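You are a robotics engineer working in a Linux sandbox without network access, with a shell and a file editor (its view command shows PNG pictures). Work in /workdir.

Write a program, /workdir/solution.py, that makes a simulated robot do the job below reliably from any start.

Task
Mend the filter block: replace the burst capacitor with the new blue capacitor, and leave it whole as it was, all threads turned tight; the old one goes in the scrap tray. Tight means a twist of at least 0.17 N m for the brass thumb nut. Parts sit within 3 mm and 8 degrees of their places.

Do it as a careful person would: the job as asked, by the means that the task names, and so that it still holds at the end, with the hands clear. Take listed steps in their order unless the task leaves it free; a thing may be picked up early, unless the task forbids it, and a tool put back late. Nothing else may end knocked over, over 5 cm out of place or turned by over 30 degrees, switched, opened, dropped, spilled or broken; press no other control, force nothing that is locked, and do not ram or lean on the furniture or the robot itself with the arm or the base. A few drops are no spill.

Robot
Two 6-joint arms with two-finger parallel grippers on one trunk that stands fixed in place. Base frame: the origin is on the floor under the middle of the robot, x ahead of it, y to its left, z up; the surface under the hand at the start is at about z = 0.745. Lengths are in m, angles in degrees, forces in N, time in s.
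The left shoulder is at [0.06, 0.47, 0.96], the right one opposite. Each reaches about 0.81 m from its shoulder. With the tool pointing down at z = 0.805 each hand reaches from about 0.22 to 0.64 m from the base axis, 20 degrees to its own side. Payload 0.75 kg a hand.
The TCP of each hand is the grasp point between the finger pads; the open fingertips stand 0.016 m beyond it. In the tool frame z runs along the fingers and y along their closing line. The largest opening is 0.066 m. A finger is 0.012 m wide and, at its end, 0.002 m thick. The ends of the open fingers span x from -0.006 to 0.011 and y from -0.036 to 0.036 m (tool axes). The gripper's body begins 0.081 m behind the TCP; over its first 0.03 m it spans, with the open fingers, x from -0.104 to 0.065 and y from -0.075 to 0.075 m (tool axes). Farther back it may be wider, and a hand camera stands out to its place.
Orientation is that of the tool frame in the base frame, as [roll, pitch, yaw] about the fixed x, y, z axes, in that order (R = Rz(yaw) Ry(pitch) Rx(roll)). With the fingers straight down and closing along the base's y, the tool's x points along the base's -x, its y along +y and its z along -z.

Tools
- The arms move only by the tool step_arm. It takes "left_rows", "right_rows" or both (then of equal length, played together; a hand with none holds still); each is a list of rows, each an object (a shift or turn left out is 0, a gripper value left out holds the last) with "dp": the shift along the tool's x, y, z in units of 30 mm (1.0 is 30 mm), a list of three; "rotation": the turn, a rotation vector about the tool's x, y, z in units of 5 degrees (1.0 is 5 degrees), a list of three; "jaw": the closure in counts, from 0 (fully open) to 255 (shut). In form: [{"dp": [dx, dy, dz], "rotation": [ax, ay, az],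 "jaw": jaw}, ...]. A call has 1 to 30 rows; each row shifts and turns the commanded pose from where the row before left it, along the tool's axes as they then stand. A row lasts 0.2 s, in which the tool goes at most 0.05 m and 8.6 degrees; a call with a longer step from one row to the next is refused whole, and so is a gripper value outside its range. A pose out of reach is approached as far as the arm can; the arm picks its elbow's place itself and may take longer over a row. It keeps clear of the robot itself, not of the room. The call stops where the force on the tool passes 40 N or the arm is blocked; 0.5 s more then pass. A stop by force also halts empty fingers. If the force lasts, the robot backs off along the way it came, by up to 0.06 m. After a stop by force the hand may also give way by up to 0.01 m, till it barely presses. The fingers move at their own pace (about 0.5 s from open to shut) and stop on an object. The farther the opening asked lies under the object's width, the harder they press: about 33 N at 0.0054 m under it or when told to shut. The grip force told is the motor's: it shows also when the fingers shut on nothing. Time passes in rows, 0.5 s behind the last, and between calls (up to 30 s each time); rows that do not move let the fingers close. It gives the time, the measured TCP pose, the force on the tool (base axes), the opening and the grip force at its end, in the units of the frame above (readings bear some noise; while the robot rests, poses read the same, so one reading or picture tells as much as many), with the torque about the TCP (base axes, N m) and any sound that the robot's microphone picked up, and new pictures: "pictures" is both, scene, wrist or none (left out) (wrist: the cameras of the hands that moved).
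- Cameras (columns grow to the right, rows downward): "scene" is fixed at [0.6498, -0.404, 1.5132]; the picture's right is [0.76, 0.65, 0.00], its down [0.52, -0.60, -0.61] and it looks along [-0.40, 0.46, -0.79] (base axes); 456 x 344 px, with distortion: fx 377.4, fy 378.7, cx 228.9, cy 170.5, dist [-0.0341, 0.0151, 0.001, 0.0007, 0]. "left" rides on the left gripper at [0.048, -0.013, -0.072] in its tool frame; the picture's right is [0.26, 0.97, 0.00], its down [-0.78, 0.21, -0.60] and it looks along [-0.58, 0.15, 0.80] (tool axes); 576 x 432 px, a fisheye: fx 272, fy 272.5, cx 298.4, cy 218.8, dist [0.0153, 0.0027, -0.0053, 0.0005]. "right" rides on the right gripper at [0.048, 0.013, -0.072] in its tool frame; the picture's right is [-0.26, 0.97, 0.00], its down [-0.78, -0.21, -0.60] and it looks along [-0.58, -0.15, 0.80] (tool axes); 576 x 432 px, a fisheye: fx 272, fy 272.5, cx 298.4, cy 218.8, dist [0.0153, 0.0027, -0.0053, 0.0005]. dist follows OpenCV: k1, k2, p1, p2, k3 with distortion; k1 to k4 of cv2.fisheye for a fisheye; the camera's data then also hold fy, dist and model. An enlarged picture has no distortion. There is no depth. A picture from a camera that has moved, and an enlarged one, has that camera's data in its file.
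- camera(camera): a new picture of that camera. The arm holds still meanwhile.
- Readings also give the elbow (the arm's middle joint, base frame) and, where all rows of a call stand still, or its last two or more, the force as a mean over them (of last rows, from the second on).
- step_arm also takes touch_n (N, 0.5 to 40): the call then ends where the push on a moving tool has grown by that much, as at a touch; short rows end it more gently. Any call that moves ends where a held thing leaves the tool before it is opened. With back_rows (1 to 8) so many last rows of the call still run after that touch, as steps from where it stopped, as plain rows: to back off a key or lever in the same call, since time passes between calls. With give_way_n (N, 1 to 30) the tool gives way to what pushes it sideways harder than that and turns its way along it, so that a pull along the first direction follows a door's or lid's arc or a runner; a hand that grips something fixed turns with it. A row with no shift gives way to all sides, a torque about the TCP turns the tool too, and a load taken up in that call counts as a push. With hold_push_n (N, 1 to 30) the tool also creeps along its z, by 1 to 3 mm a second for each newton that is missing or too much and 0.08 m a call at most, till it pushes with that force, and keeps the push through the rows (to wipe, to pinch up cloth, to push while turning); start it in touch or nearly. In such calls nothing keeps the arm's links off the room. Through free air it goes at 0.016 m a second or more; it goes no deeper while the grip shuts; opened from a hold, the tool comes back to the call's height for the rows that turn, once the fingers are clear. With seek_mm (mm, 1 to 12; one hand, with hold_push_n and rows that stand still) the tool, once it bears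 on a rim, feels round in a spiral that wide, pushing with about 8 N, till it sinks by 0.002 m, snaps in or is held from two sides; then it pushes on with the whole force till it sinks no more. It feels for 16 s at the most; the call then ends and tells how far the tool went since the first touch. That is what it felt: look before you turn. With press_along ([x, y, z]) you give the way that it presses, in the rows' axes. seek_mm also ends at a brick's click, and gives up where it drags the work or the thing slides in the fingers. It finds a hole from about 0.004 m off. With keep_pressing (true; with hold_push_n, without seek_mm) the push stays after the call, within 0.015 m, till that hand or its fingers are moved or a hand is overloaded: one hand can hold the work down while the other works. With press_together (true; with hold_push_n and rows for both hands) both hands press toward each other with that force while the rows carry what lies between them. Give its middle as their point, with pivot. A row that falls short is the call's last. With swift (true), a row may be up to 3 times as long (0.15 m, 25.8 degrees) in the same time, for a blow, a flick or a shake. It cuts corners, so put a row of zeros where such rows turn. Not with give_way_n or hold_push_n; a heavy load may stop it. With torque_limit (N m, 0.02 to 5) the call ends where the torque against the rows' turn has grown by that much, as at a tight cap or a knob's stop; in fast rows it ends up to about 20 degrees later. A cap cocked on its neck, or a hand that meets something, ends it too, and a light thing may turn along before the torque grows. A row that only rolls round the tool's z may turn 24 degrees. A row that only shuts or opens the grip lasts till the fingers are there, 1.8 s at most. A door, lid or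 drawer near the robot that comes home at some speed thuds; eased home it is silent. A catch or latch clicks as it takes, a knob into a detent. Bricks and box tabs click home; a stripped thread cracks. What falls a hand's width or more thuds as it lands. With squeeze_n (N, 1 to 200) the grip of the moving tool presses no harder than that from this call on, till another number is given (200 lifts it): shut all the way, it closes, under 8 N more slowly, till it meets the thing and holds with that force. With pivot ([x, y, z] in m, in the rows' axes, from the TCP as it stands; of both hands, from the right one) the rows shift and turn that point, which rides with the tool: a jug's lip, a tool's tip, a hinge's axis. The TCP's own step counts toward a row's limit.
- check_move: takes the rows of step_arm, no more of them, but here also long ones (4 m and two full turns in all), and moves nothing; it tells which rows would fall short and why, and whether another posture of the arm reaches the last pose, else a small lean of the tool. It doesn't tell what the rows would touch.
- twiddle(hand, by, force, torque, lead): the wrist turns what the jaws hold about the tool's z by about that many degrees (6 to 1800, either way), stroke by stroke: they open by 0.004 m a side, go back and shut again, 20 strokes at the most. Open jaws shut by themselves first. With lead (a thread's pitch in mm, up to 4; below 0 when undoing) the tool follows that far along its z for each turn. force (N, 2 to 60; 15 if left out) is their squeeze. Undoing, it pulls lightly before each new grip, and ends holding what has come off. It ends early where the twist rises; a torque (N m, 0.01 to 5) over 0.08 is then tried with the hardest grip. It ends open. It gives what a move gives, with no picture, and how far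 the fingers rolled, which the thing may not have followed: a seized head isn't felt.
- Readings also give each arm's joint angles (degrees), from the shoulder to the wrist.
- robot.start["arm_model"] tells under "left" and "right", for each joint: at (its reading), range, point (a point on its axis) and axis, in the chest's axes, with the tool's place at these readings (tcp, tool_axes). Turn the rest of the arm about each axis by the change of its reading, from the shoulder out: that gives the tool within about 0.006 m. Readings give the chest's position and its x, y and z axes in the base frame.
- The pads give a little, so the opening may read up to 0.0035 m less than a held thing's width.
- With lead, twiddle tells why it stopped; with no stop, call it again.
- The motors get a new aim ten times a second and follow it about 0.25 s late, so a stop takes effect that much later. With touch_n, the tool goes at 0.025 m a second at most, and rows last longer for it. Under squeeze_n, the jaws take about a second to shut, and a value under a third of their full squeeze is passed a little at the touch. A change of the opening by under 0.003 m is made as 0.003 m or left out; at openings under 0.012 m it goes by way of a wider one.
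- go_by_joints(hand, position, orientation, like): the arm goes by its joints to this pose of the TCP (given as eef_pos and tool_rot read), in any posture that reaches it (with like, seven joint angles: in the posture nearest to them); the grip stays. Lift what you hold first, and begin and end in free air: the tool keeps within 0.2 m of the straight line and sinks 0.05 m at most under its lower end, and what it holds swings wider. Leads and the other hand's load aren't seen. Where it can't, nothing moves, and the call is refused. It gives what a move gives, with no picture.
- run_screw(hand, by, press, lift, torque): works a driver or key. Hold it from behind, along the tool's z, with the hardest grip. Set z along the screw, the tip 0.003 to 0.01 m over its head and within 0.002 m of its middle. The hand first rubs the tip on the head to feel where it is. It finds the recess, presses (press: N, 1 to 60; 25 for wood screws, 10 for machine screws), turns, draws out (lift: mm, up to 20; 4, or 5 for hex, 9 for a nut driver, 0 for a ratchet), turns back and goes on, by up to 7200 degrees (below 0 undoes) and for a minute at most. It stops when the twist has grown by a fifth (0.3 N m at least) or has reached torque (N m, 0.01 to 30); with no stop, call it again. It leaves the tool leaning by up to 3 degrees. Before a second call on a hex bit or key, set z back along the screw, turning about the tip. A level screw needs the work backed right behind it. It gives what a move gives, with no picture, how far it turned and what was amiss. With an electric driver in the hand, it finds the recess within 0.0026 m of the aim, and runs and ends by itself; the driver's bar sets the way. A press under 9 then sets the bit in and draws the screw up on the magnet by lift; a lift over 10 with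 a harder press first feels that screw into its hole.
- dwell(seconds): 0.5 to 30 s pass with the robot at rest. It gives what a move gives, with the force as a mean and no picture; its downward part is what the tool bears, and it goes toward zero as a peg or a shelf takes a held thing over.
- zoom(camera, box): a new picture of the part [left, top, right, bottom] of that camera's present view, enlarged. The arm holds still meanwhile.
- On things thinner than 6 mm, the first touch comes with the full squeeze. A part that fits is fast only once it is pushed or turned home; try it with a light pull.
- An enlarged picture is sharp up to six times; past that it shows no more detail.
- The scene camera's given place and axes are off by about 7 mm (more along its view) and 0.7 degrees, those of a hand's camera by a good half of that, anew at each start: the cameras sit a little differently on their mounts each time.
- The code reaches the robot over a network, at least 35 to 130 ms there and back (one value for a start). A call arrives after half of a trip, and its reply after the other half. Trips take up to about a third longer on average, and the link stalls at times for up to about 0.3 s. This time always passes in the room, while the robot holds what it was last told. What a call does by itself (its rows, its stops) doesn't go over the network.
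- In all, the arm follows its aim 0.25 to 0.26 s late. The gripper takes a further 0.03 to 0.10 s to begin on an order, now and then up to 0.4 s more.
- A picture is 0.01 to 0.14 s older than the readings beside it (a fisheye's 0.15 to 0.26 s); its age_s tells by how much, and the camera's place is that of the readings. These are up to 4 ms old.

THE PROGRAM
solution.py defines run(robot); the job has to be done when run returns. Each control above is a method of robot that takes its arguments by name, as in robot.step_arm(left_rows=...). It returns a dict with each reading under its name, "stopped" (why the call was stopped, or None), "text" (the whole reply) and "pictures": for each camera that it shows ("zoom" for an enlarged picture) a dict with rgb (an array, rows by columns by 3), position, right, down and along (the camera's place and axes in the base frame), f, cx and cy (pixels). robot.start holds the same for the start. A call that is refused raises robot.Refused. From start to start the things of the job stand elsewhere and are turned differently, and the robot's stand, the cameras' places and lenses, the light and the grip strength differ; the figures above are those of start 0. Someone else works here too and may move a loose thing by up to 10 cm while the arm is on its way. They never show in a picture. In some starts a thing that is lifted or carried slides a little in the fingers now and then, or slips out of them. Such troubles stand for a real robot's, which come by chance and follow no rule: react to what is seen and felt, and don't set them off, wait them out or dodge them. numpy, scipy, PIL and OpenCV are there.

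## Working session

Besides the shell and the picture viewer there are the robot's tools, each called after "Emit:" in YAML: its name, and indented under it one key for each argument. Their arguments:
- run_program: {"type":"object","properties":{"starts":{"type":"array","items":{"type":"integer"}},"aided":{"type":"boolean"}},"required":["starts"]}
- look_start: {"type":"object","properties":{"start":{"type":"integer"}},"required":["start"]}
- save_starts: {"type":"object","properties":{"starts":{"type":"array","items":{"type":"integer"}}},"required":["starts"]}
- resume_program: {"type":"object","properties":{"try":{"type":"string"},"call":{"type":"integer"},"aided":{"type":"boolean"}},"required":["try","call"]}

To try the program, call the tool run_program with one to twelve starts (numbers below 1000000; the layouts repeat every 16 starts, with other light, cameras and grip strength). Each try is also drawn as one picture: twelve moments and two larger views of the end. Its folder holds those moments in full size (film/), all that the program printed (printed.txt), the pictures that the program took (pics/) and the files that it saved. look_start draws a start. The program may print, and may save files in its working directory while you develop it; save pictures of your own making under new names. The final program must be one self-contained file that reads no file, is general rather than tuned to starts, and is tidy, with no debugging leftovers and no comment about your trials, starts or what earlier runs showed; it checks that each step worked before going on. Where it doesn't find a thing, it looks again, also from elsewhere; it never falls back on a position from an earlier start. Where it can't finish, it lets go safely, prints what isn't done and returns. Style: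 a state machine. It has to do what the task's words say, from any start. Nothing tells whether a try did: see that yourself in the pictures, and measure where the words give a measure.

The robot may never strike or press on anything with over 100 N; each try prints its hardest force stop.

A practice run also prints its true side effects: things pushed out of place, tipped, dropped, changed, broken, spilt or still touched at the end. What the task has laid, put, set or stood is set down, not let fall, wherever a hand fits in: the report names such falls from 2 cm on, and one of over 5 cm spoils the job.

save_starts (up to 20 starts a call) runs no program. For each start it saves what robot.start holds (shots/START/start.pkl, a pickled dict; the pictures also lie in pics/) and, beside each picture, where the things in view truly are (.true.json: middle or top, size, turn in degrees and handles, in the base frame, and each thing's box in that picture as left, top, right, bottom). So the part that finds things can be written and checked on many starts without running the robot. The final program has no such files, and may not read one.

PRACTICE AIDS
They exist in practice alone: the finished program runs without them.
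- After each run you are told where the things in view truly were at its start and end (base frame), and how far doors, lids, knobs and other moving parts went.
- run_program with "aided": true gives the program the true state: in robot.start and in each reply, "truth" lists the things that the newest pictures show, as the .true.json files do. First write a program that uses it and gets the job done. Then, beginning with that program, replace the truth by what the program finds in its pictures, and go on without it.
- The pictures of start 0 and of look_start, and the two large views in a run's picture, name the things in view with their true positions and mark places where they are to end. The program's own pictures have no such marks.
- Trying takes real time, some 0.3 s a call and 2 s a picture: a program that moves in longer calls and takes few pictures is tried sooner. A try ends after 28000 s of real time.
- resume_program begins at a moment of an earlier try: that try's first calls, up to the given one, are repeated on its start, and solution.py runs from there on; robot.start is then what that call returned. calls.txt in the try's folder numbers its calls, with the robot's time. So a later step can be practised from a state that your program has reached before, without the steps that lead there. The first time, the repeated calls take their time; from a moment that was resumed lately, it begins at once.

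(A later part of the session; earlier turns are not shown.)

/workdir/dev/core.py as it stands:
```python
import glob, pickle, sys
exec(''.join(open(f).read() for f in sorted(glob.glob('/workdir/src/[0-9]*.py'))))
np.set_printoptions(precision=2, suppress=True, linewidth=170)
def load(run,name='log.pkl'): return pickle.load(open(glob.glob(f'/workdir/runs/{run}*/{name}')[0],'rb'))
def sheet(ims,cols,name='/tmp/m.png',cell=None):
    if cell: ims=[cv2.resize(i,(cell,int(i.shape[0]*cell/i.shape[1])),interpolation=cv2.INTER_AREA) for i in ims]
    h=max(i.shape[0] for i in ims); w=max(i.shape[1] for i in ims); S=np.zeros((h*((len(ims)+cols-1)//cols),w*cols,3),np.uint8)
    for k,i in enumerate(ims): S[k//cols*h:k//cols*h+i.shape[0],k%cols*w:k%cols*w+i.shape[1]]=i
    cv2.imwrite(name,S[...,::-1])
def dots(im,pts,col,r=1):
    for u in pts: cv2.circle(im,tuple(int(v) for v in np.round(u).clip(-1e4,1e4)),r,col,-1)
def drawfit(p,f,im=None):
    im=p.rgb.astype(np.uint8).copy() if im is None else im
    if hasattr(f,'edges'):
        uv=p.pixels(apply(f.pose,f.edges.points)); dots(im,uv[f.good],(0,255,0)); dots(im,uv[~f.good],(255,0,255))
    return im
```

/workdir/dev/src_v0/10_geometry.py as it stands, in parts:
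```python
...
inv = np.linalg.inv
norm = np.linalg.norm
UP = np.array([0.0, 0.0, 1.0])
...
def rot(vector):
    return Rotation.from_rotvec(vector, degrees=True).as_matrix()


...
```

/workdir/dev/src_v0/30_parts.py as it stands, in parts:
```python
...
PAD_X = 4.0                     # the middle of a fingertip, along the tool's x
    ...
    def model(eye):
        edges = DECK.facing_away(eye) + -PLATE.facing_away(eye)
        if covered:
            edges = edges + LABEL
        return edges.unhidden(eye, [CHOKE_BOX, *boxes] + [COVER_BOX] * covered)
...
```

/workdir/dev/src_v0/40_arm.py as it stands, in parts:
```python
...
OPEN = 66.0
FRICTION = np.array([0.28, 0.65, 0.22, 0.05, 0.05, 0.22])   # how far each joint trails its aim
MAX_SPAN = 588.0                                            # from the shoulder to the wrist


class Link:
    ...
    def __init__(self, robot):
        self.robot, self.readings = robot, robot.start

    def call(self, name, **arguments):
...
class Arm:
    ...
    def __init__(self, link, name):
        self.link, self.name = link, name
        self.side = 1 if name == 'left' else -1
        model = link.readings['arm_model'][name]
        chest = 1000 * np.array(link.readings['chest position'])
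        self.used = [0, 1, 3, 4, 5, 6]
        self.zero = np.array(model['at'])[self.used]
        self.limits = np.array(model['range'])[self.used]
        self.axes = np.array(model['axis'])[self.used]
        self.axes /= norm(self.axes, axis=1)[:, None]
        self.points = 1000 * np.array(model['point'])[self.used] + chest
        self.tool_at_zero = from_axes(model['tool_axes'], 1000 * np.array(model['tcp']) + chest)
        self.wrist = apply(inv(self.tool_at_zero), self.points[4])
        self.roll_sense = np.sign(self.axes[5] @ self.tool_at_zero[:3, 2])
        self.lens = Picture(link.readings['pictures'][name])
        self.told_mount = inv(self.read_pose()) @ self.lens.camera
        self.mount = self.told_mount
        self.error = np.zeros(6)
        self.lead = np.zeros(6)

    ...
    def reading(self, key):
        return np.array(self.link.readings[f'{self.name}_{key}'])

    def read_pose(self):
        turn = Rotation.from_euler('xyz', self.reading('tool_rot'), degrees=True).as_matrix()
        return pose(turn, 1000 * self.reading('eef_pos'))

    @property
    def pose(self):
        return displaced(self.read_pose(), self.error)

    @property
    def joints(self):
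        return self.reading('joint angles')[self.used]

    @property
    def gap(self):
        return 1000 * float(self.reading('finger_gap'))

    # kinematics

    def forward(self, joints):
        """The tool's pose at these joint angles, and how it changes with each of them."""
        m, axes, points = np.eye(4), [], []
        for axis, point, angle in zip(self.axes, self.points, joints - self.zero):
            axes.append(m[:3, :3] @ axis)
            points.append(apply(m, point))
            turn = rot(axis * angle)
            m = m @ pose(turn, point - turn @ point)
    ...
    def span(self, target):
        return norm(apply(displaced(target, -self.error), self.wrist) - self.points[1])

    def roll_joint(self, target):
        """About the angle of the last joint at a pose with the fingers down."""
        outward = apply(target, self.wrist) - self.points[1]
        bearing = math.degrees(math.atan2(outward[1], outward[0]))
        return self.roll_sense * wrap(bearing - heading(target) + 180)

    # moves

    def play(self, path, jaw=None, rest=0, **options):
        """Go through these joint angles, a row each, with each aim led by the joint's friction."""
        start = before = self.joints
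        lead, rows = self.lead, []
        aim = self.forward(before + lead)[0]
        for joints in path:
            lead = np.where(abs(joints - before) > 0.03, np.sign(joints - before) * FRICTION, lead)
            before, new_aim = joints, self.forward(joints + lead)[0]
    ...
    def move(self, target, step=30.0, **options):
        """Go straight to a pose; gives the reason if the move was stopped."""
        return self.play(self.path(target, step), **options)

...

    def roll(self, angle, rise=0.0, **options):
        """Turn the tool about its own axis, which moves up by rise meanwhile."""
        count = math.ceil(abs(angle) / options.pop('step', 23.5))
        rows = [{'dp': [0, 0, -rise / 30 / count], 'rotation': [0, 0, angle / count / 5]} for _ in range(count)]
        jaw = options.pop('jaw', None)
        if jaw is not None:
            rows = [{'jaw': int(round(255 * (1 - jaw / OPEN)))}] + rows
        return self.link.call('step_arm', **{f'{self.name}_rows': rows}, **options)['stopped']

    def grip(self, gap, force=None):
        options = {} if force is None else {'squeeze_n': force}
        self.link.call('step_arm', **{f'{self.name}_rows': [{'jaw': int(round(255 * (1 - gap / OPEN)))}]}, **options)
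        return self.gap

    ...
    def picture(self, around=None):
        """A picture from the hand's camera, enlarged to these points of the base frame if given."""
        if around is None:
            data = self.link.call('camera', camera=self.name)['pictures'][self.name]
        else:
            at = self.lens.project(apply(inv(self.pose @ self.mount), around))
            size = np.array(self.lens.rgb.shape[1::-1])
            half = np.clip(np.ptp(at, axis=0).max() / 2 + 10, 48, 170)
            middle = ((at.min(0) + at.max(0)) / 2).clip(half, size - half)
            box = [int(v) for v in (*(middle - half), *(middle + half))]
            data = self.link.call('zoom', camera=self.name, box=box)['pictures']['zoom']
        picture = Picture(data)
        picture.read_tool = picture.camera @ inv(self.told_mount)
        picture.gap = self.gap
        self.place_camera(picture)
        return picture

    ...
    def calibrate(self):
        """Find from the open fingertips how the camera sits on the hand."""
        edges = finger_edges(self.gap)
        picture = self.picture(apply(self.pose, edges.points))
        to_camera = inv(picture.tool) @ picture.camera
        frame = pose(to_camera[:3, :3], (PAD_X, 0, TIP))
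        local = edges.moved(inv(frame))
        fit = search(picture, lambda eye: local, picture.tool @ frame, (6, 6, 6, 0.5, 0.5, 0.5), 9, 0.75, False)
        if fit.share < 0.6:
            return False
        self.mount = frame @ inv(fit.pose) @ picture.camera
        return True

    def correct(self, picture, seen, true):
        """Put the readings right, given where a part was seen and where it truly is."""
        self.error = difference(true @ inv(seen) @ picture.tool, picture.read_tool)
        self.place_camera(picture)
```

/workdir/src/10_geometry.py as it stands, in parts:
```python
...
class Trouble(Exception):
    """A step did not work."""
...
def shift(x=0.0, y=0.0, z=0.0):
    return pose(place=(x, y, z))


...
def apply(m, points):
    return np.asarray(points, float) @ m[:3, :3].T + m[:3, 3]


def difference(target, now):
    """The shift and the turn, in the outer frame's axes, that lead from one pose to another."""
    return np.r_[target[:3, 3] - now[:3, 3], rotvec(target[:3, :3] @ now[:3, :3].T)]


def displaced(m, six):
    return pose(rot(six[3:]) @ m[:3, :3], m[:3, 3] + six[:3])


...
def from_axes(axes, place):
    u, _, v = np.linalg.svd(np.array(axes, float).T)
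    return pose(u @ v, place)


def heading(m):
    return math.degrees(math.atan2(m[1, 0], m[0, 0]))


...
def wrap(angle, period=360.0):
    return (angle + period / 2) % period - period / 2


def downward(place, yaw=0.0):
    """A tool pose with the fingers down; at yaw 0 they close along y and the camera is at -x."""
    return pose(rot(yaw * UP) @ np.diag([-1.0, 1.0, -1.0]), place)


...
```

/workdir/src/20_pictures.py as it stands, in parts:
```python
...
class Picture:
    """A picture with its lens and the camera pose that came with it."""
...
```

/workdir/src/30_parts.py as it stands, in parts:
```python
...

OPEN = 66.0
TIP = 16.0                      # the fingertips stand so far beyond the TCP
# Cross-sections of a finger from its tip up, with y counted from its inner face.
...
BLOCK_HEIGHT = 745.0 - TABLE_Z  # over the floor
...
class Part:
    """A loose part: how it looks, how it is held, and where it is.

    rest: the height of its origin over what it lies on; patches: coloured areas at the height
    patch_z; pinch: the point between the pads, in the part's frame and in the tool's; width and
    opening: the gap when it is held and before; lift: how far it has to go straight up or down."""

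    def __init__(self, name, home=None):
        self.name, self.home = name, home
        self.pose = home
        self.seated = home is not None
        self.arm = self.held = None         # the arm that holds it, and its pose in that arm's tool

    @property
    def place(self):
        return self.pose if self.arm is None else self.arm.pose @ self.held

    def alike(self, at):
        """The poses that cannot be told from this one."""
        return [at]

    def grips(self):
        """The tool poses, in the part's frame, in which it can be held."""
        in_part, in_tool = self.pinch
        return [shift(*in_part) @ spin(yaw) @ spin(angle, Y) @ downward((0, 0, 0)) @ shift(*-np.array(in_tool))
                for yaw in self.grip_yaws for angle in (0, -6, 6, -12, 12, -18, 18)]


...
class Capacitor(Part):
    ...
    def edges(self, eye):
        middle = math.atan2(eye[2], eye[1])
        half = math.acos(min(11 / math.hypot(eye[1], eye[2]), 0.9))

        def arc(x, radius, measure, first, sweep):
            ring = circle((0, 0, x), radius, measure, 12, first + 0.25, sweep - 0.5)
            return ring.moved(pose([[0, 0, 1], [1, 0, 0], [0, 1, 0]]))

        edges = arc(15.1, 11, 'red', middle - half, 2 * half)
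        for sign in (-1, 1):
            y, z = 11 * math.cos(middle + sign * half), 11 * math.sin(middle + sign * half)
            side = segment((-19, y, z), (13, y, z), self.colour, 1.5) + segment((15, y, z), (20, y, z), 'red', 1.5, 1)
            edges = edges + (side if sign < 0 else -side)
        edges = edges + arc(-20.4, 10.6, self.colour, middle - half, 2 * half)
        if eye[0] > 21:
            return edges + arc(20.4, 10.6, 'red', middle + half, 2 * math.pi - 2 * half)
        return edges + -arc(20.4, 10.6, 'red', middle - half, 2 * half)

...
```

View /tmp/m.png

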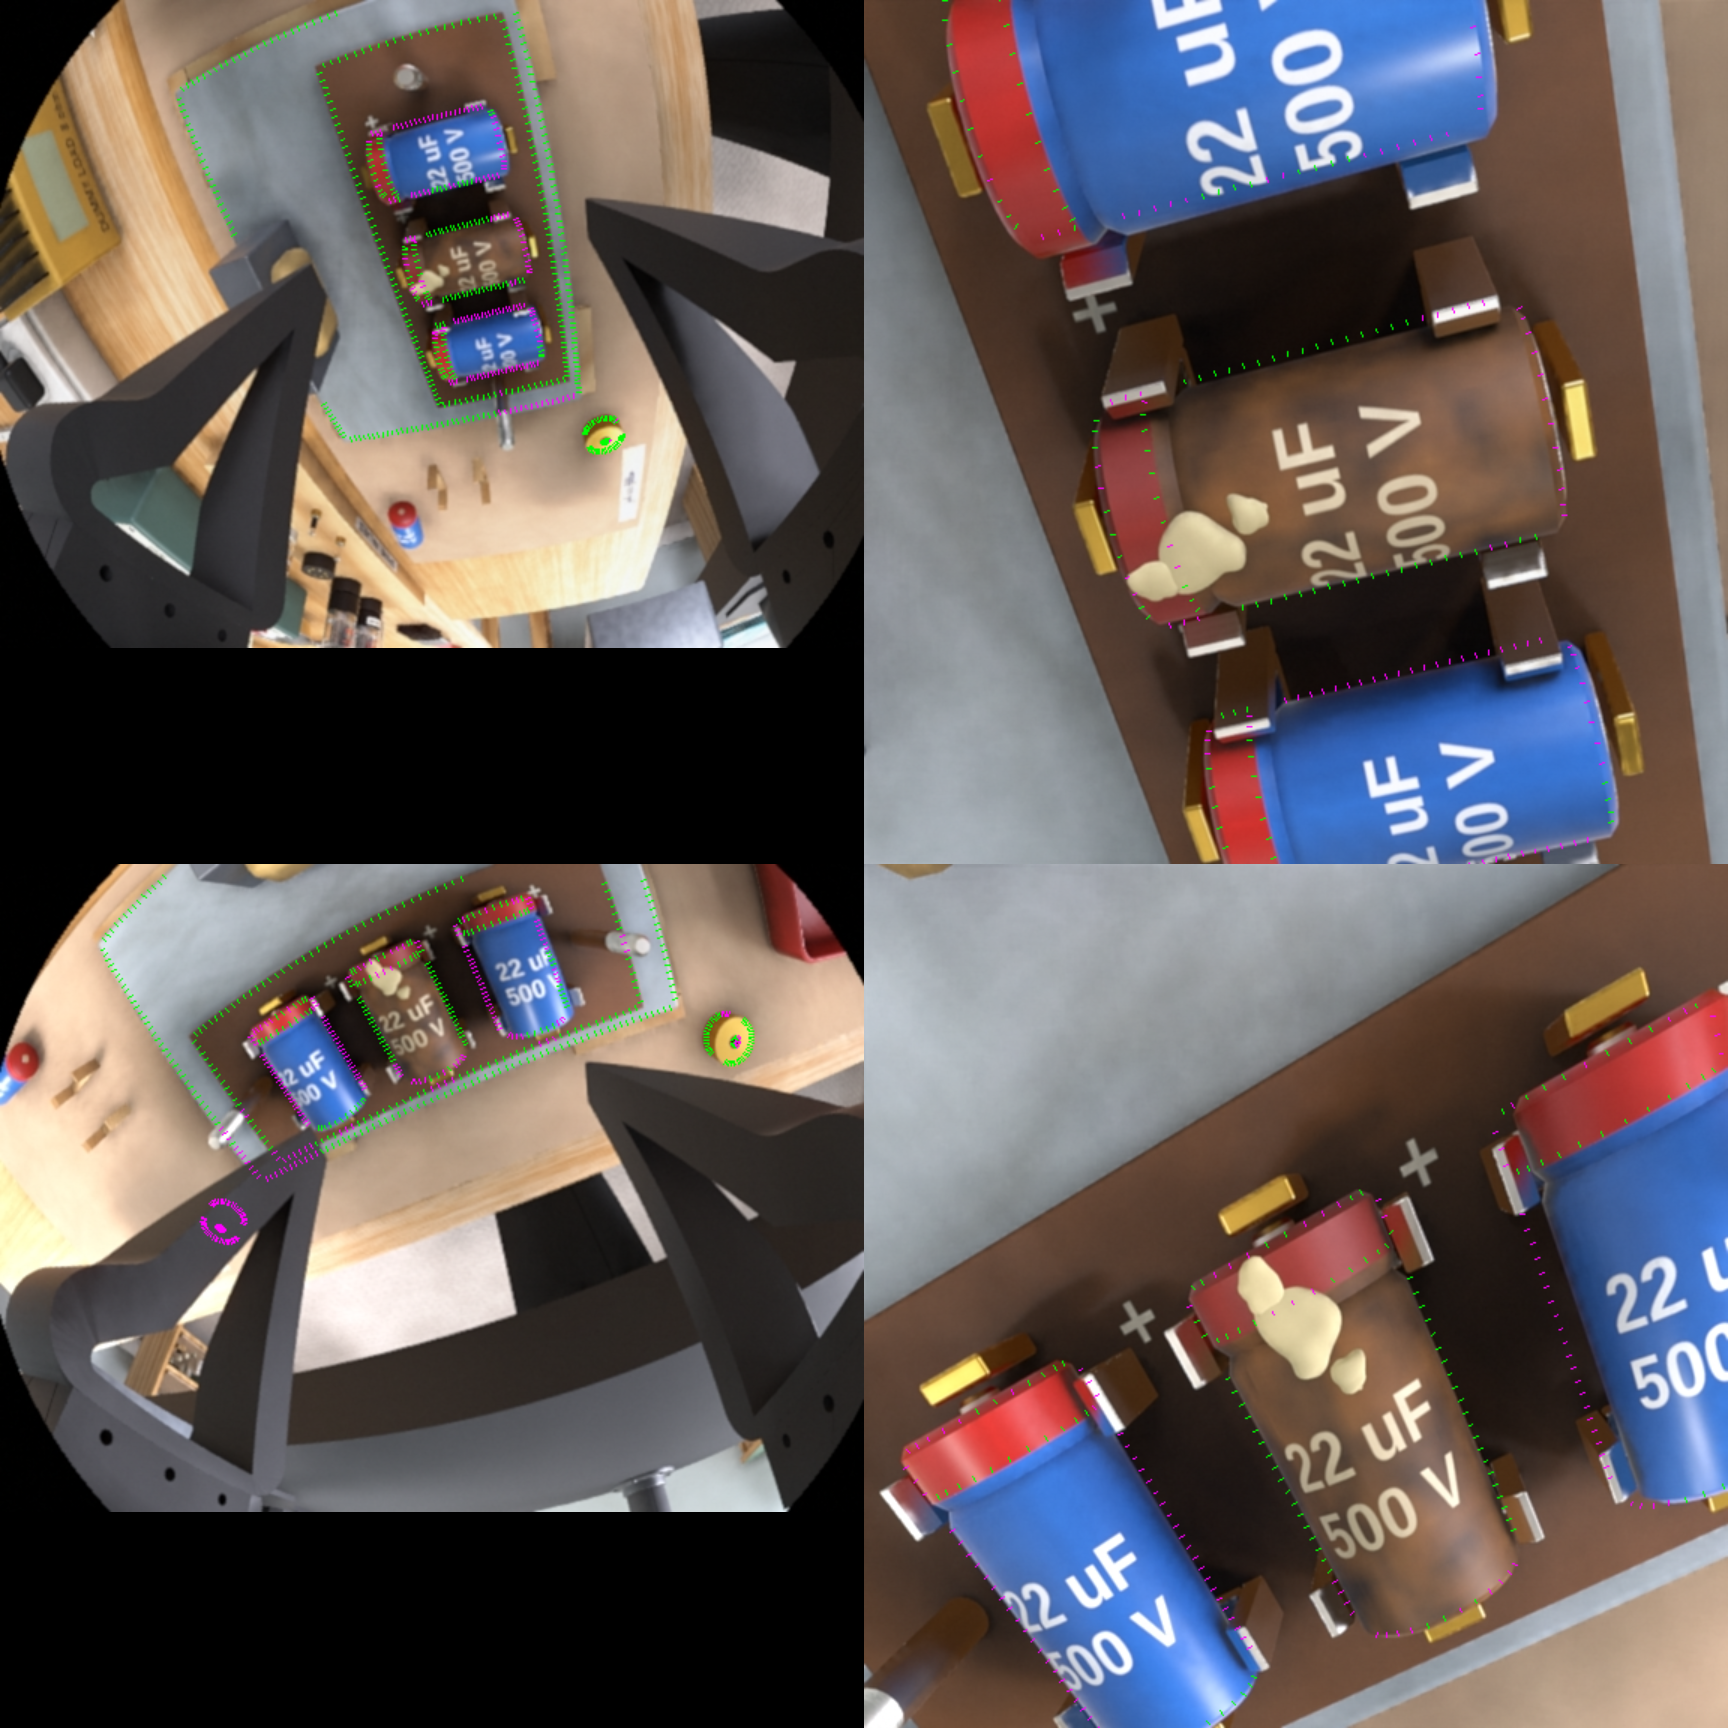

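```bash
cd /workdir; sed -i 's/edges = edges + (side if sign < 0 else -side)/edges = edges + (side if sign > 0 else -side)/' src/30_parts.py; cd dev; python3 t10.py; cd ..
python3 - <<'EOF'
s=open('/workdir/src/40_arm.py').read()
s=s.replace('''OPEN = 66.0
FRICTION''','''FRICTION''').replace('''MAX_SPAN = 588.0                                            # from the shoulder to the wrist
''','''EASY_SPAN, MAX_SPAN = 588.0, 597.0                          # from the shoulder to the wrist
MAX_ROLL = 160.0                                            # of the last joint
''')
s=s.replace('''        self.robot, self.readings = robot, robot.start
''','''        self.robot, self.start, self.readings = robot, robot.start, robot.start
        self.origin = shift(z=BLOCK_HEIGHT)
''')
s=s.replace('''        model = link.readings['arm_model'][name]
        chest = 1000 * np.array(link.readings['chest position'])
''','''        model = link.start['arm_model'][name]
        chest = inv(link.origin) @ shift(*1000 * np.array(link.start['chest position']))
''')
s=s.replace('''        self.axes = np.array(model['axis'])[self.used]
''','''        self.axes = np.array(model['axis'])[self.used] @ chest[:3, :3].T
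''').replace('''        self.limits = np.array(model['range'])[self.used]
''','')
s=s.replace('''1000 * np.array(model['point'])[self.used] + chest
''','''apply(chest, 1000 * np.array(model['point'])[self.used])
''').replace('''from_axes(model['tool_axes'], 1000 * np.array(model['tcp']) + chest)''','''chest @ from_axes(model['tool_axes'], 1000 * np.array(model['tcp']))''')
s=s.replace('''        self.lens = Picture(link.readings['pictures'][name])
        self.told_mount = inv(self.read_pose()) @ self.lens.camera
        self.mount = self.told_mount
''','''        self.lens = Picture(link.start['pictures'][name], link.origin)
        self.told_mount = inv(self.read_pose(link.start)) @ self.lens.camera
        self.mount = self.told_mount
        self.home = inv(link.origin) @ downward((290, self.side * 390, BLOCK_HEIGHT + 150))
        self.calibrated = self.oriented = False
''')
s=s.replace('''    def read_pose(self):
        turn = Rotation.from_euler('xyz', self.reading('tool_rot'), degrees=True).as_matrix()
        return pose(turn, 1000 * self.reading('eef_pos'))
''','''    def read_pose(self, readings):
        turn = Rotation.from_euler('xyz', readings[f'{self.name}_tool_rot'], degrees=True).as_matrix()
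        return inv(self.link.origin) @ pose(turn, 1000 * np.array(readings[f'{self.name}_eef_pos']))
''').replace('displaced(self.read_pose(), self.error)','displaced(self.read_pose(self.link.readings), self.error)')
s=s.replace('''    # kinematics
''','''    @property
    def twist(self):
        """The torque that resists a clockwise turn of the tool, with the wrist's own friction."""
        along = (self.link.origin @ self.read_pose(self.link.readings))[:3, 2]
        return -float(self.reading('wrist_torque') @ along)

    # kinematics
''')
s=s.replace('''        return self.roll_sense * wrap(bearing - heading(target) + 180)
''','''        return self.roll_sense * wrap(bearing - heading(target) + 180)

    def eased(self, target, span=EASY_SPAN):
        """The pose, leant toward the shoulder as far as the arm needs to reach it."""
        axis = np.cross(UP, self.points[1] - target[:3, 3])
        for angle in np.arange(0, 45, 0.5):
            leant = pose(rot(angle * axis / norm(axis)) @ target[:3, :3], target[:3, 3])
            if self.span(leant) <= span:
                return leant
        raise Trouble(f'the {self.name} hand cannot reach its goal')
''')
i=s.index('    def roll(self'); j=s.index('    def grip(')
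s=s[:i]+'''    def rise(self, height, step=10.0, **options):
        return self.move(self.eased(shift(z=height) @ self.pose, MAX_SPAN), step, **options)

    def roll(self, angle, rise=0.0, step=23.5, **options):
        """Turn the tool about its own axis, clockwise from behind, while it moves up by rise."""
        count = max(1, math.ceil(abs(angle) / step))
        rows = [{'dp': [0, 0, -rise / 30 / count], 'rotation': [0, 0, angle / count / 5]} for _ in range(count)]
        return self.link.call('step_arm', **{f'{self.name}_rows': rows}, **options)['stopped']

    def roll_left(self, sense):
        """The roll that takes the last joint to the end of its travel, clockwise for sense 1."""
        return sense * MAX_ROLL - self.roll_sense * self.joints[5]

'''+s[j:]
s=s.replace("picture = Picture(data)","picture = Picture(data, self.link.origin)").replace("enlarged to these points of the base frame if given","enlarged to these points if they are given")
s=s.replace("frame = pose(to_camera[:3, :3], (PAD_X, 0, TIP))","frame = pose(to_camera[:3, :3], (4, 0, TIP))")
s=s.replace('''9, 0.75, False)
        if fit.share < 0.6:
            return False
        self.mount = frame @ inv(fit.pose) @ picture.camera
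        return True
''','''9, 0.75,
                     past_fingers=False)
        if fit.share > 0.6:
            self.mount, self.calibrated = frame @ inv(fit.pose) @ picture.camera, True
''')
s=s.replace('''    def correct(self, picture, seen, true):
        """Put the readings right, given where a part was seen and where it truly is."""
        self.error = difference(true @ inv(seen) @ picture.tool, picture.read_tool)
''','''    def correct(self, picture, block):
        """Put the readings right, given where the block was seen."""
        self.error, self.oriented = difference(inv(block) @ picture.tool, picture.read_tool), True
''')
open('/workdir/src/40_arm.py','w').write(s)
EOF
sed -n 20,50p src/40_arm.py
```

```text
0.852200329124171 [0.19 0.21 0.22 0.15 0.21 0.07]
-38.0 0.4268560767857388 [ 0.03 -0.55  2.53 -0.    0.8   0.63] [0.28 0.16 1.03 0.01 2.37 0.95]
0.0 0.23555899589608473 [0.69 0.7  0.9  0.   0.03 0.03] [0.43 0.63 1.61 0.01 2.33 1.09]
38.0 0.48460414426116893 [ 0.12 -1.84  2.39 -0.    0.69 -0.5 ] [0.33 0.75 1.13 0.01 2.05 1.57]
nut 0.8436610597926266 [-56.4  153.85 -59.88]
nut 0.0 [ -69. -135.  -61.]
0.8251278821296789 [0.23 0.51 0.2  0.33 0.27 0.09]
-38.0 0.48616704664781063 [ 0.27 -0.53  1.6   0.    0.02  0.48] [0.2  0.24 0.82 0.01 1.03 0.69]
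0.0 0.2832131556806232 [ 0.38 -2.23  0.97  0.   -0.46 -0.05] [0.22 0.17 1.21 0.01 1.2  0.7 ]
38.0 0.6138352121624338 [ 0.3  -1.49  1.73  0.    0.11 -0.26] [0.23 0.34 0.83 0.01 1.12 0.81]
nut 0.0 [-56. 152. -61.]
nut 0.7599624770385511 [ -70.3  -135.75  -60.8 ]
        if 'left_eef_pos' in reply:
            self.readings = reply
        return reply


class Arm:
    """One arm.  Its poses are true ones: the readings, put right by what the camera last saw."""

    def __init__(self, link, name):
        self.link, self.name = link, name
        self.side = 1 if name == 'left' else -1
        model = link.start['arm_model'][name]
        chest = inv(link.origin) @ shift(*1000 * np.array(link.start['chest position']))
        self.used = [0, 1, 3, 4, 5, 6]
        self.zero = np.array(model['at'])[self.used]
        self.axes = np.array(model['axis'])[self.used] @ chest[:3, :3].T
        self.axes /= norm(self.axes, axis=1)[:, None]
        self.points = apply(chest, 1000 * np.array(model['point'])[self.used])
        self.tool_at_zero = chest @ from_axes(model['tool_axes'], 1000 * np.array(model['tcp']))
        self.wrist = apply(inv(self.tool_at_zero), self.points[4])
        self.roll_sense = np.sign(self.axes[5] @ self.tool_at_zero[:3, 2])
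        self.lens = Picture(link.start['pictures'][name], link.origin)
        self.told_mount = inv(self.read_pose(link.start)) @ self.lens.camera
        self.mount = self.told_mount
        self.home = inv(link.origin) @ downward((290, self.side * 390, BLOCK_HEIGHT + 150))
        self.calibrated = self.oriented = False
        self.error = np.zeros(6)
        self.lead = np.zeros(6)

    # readings
```

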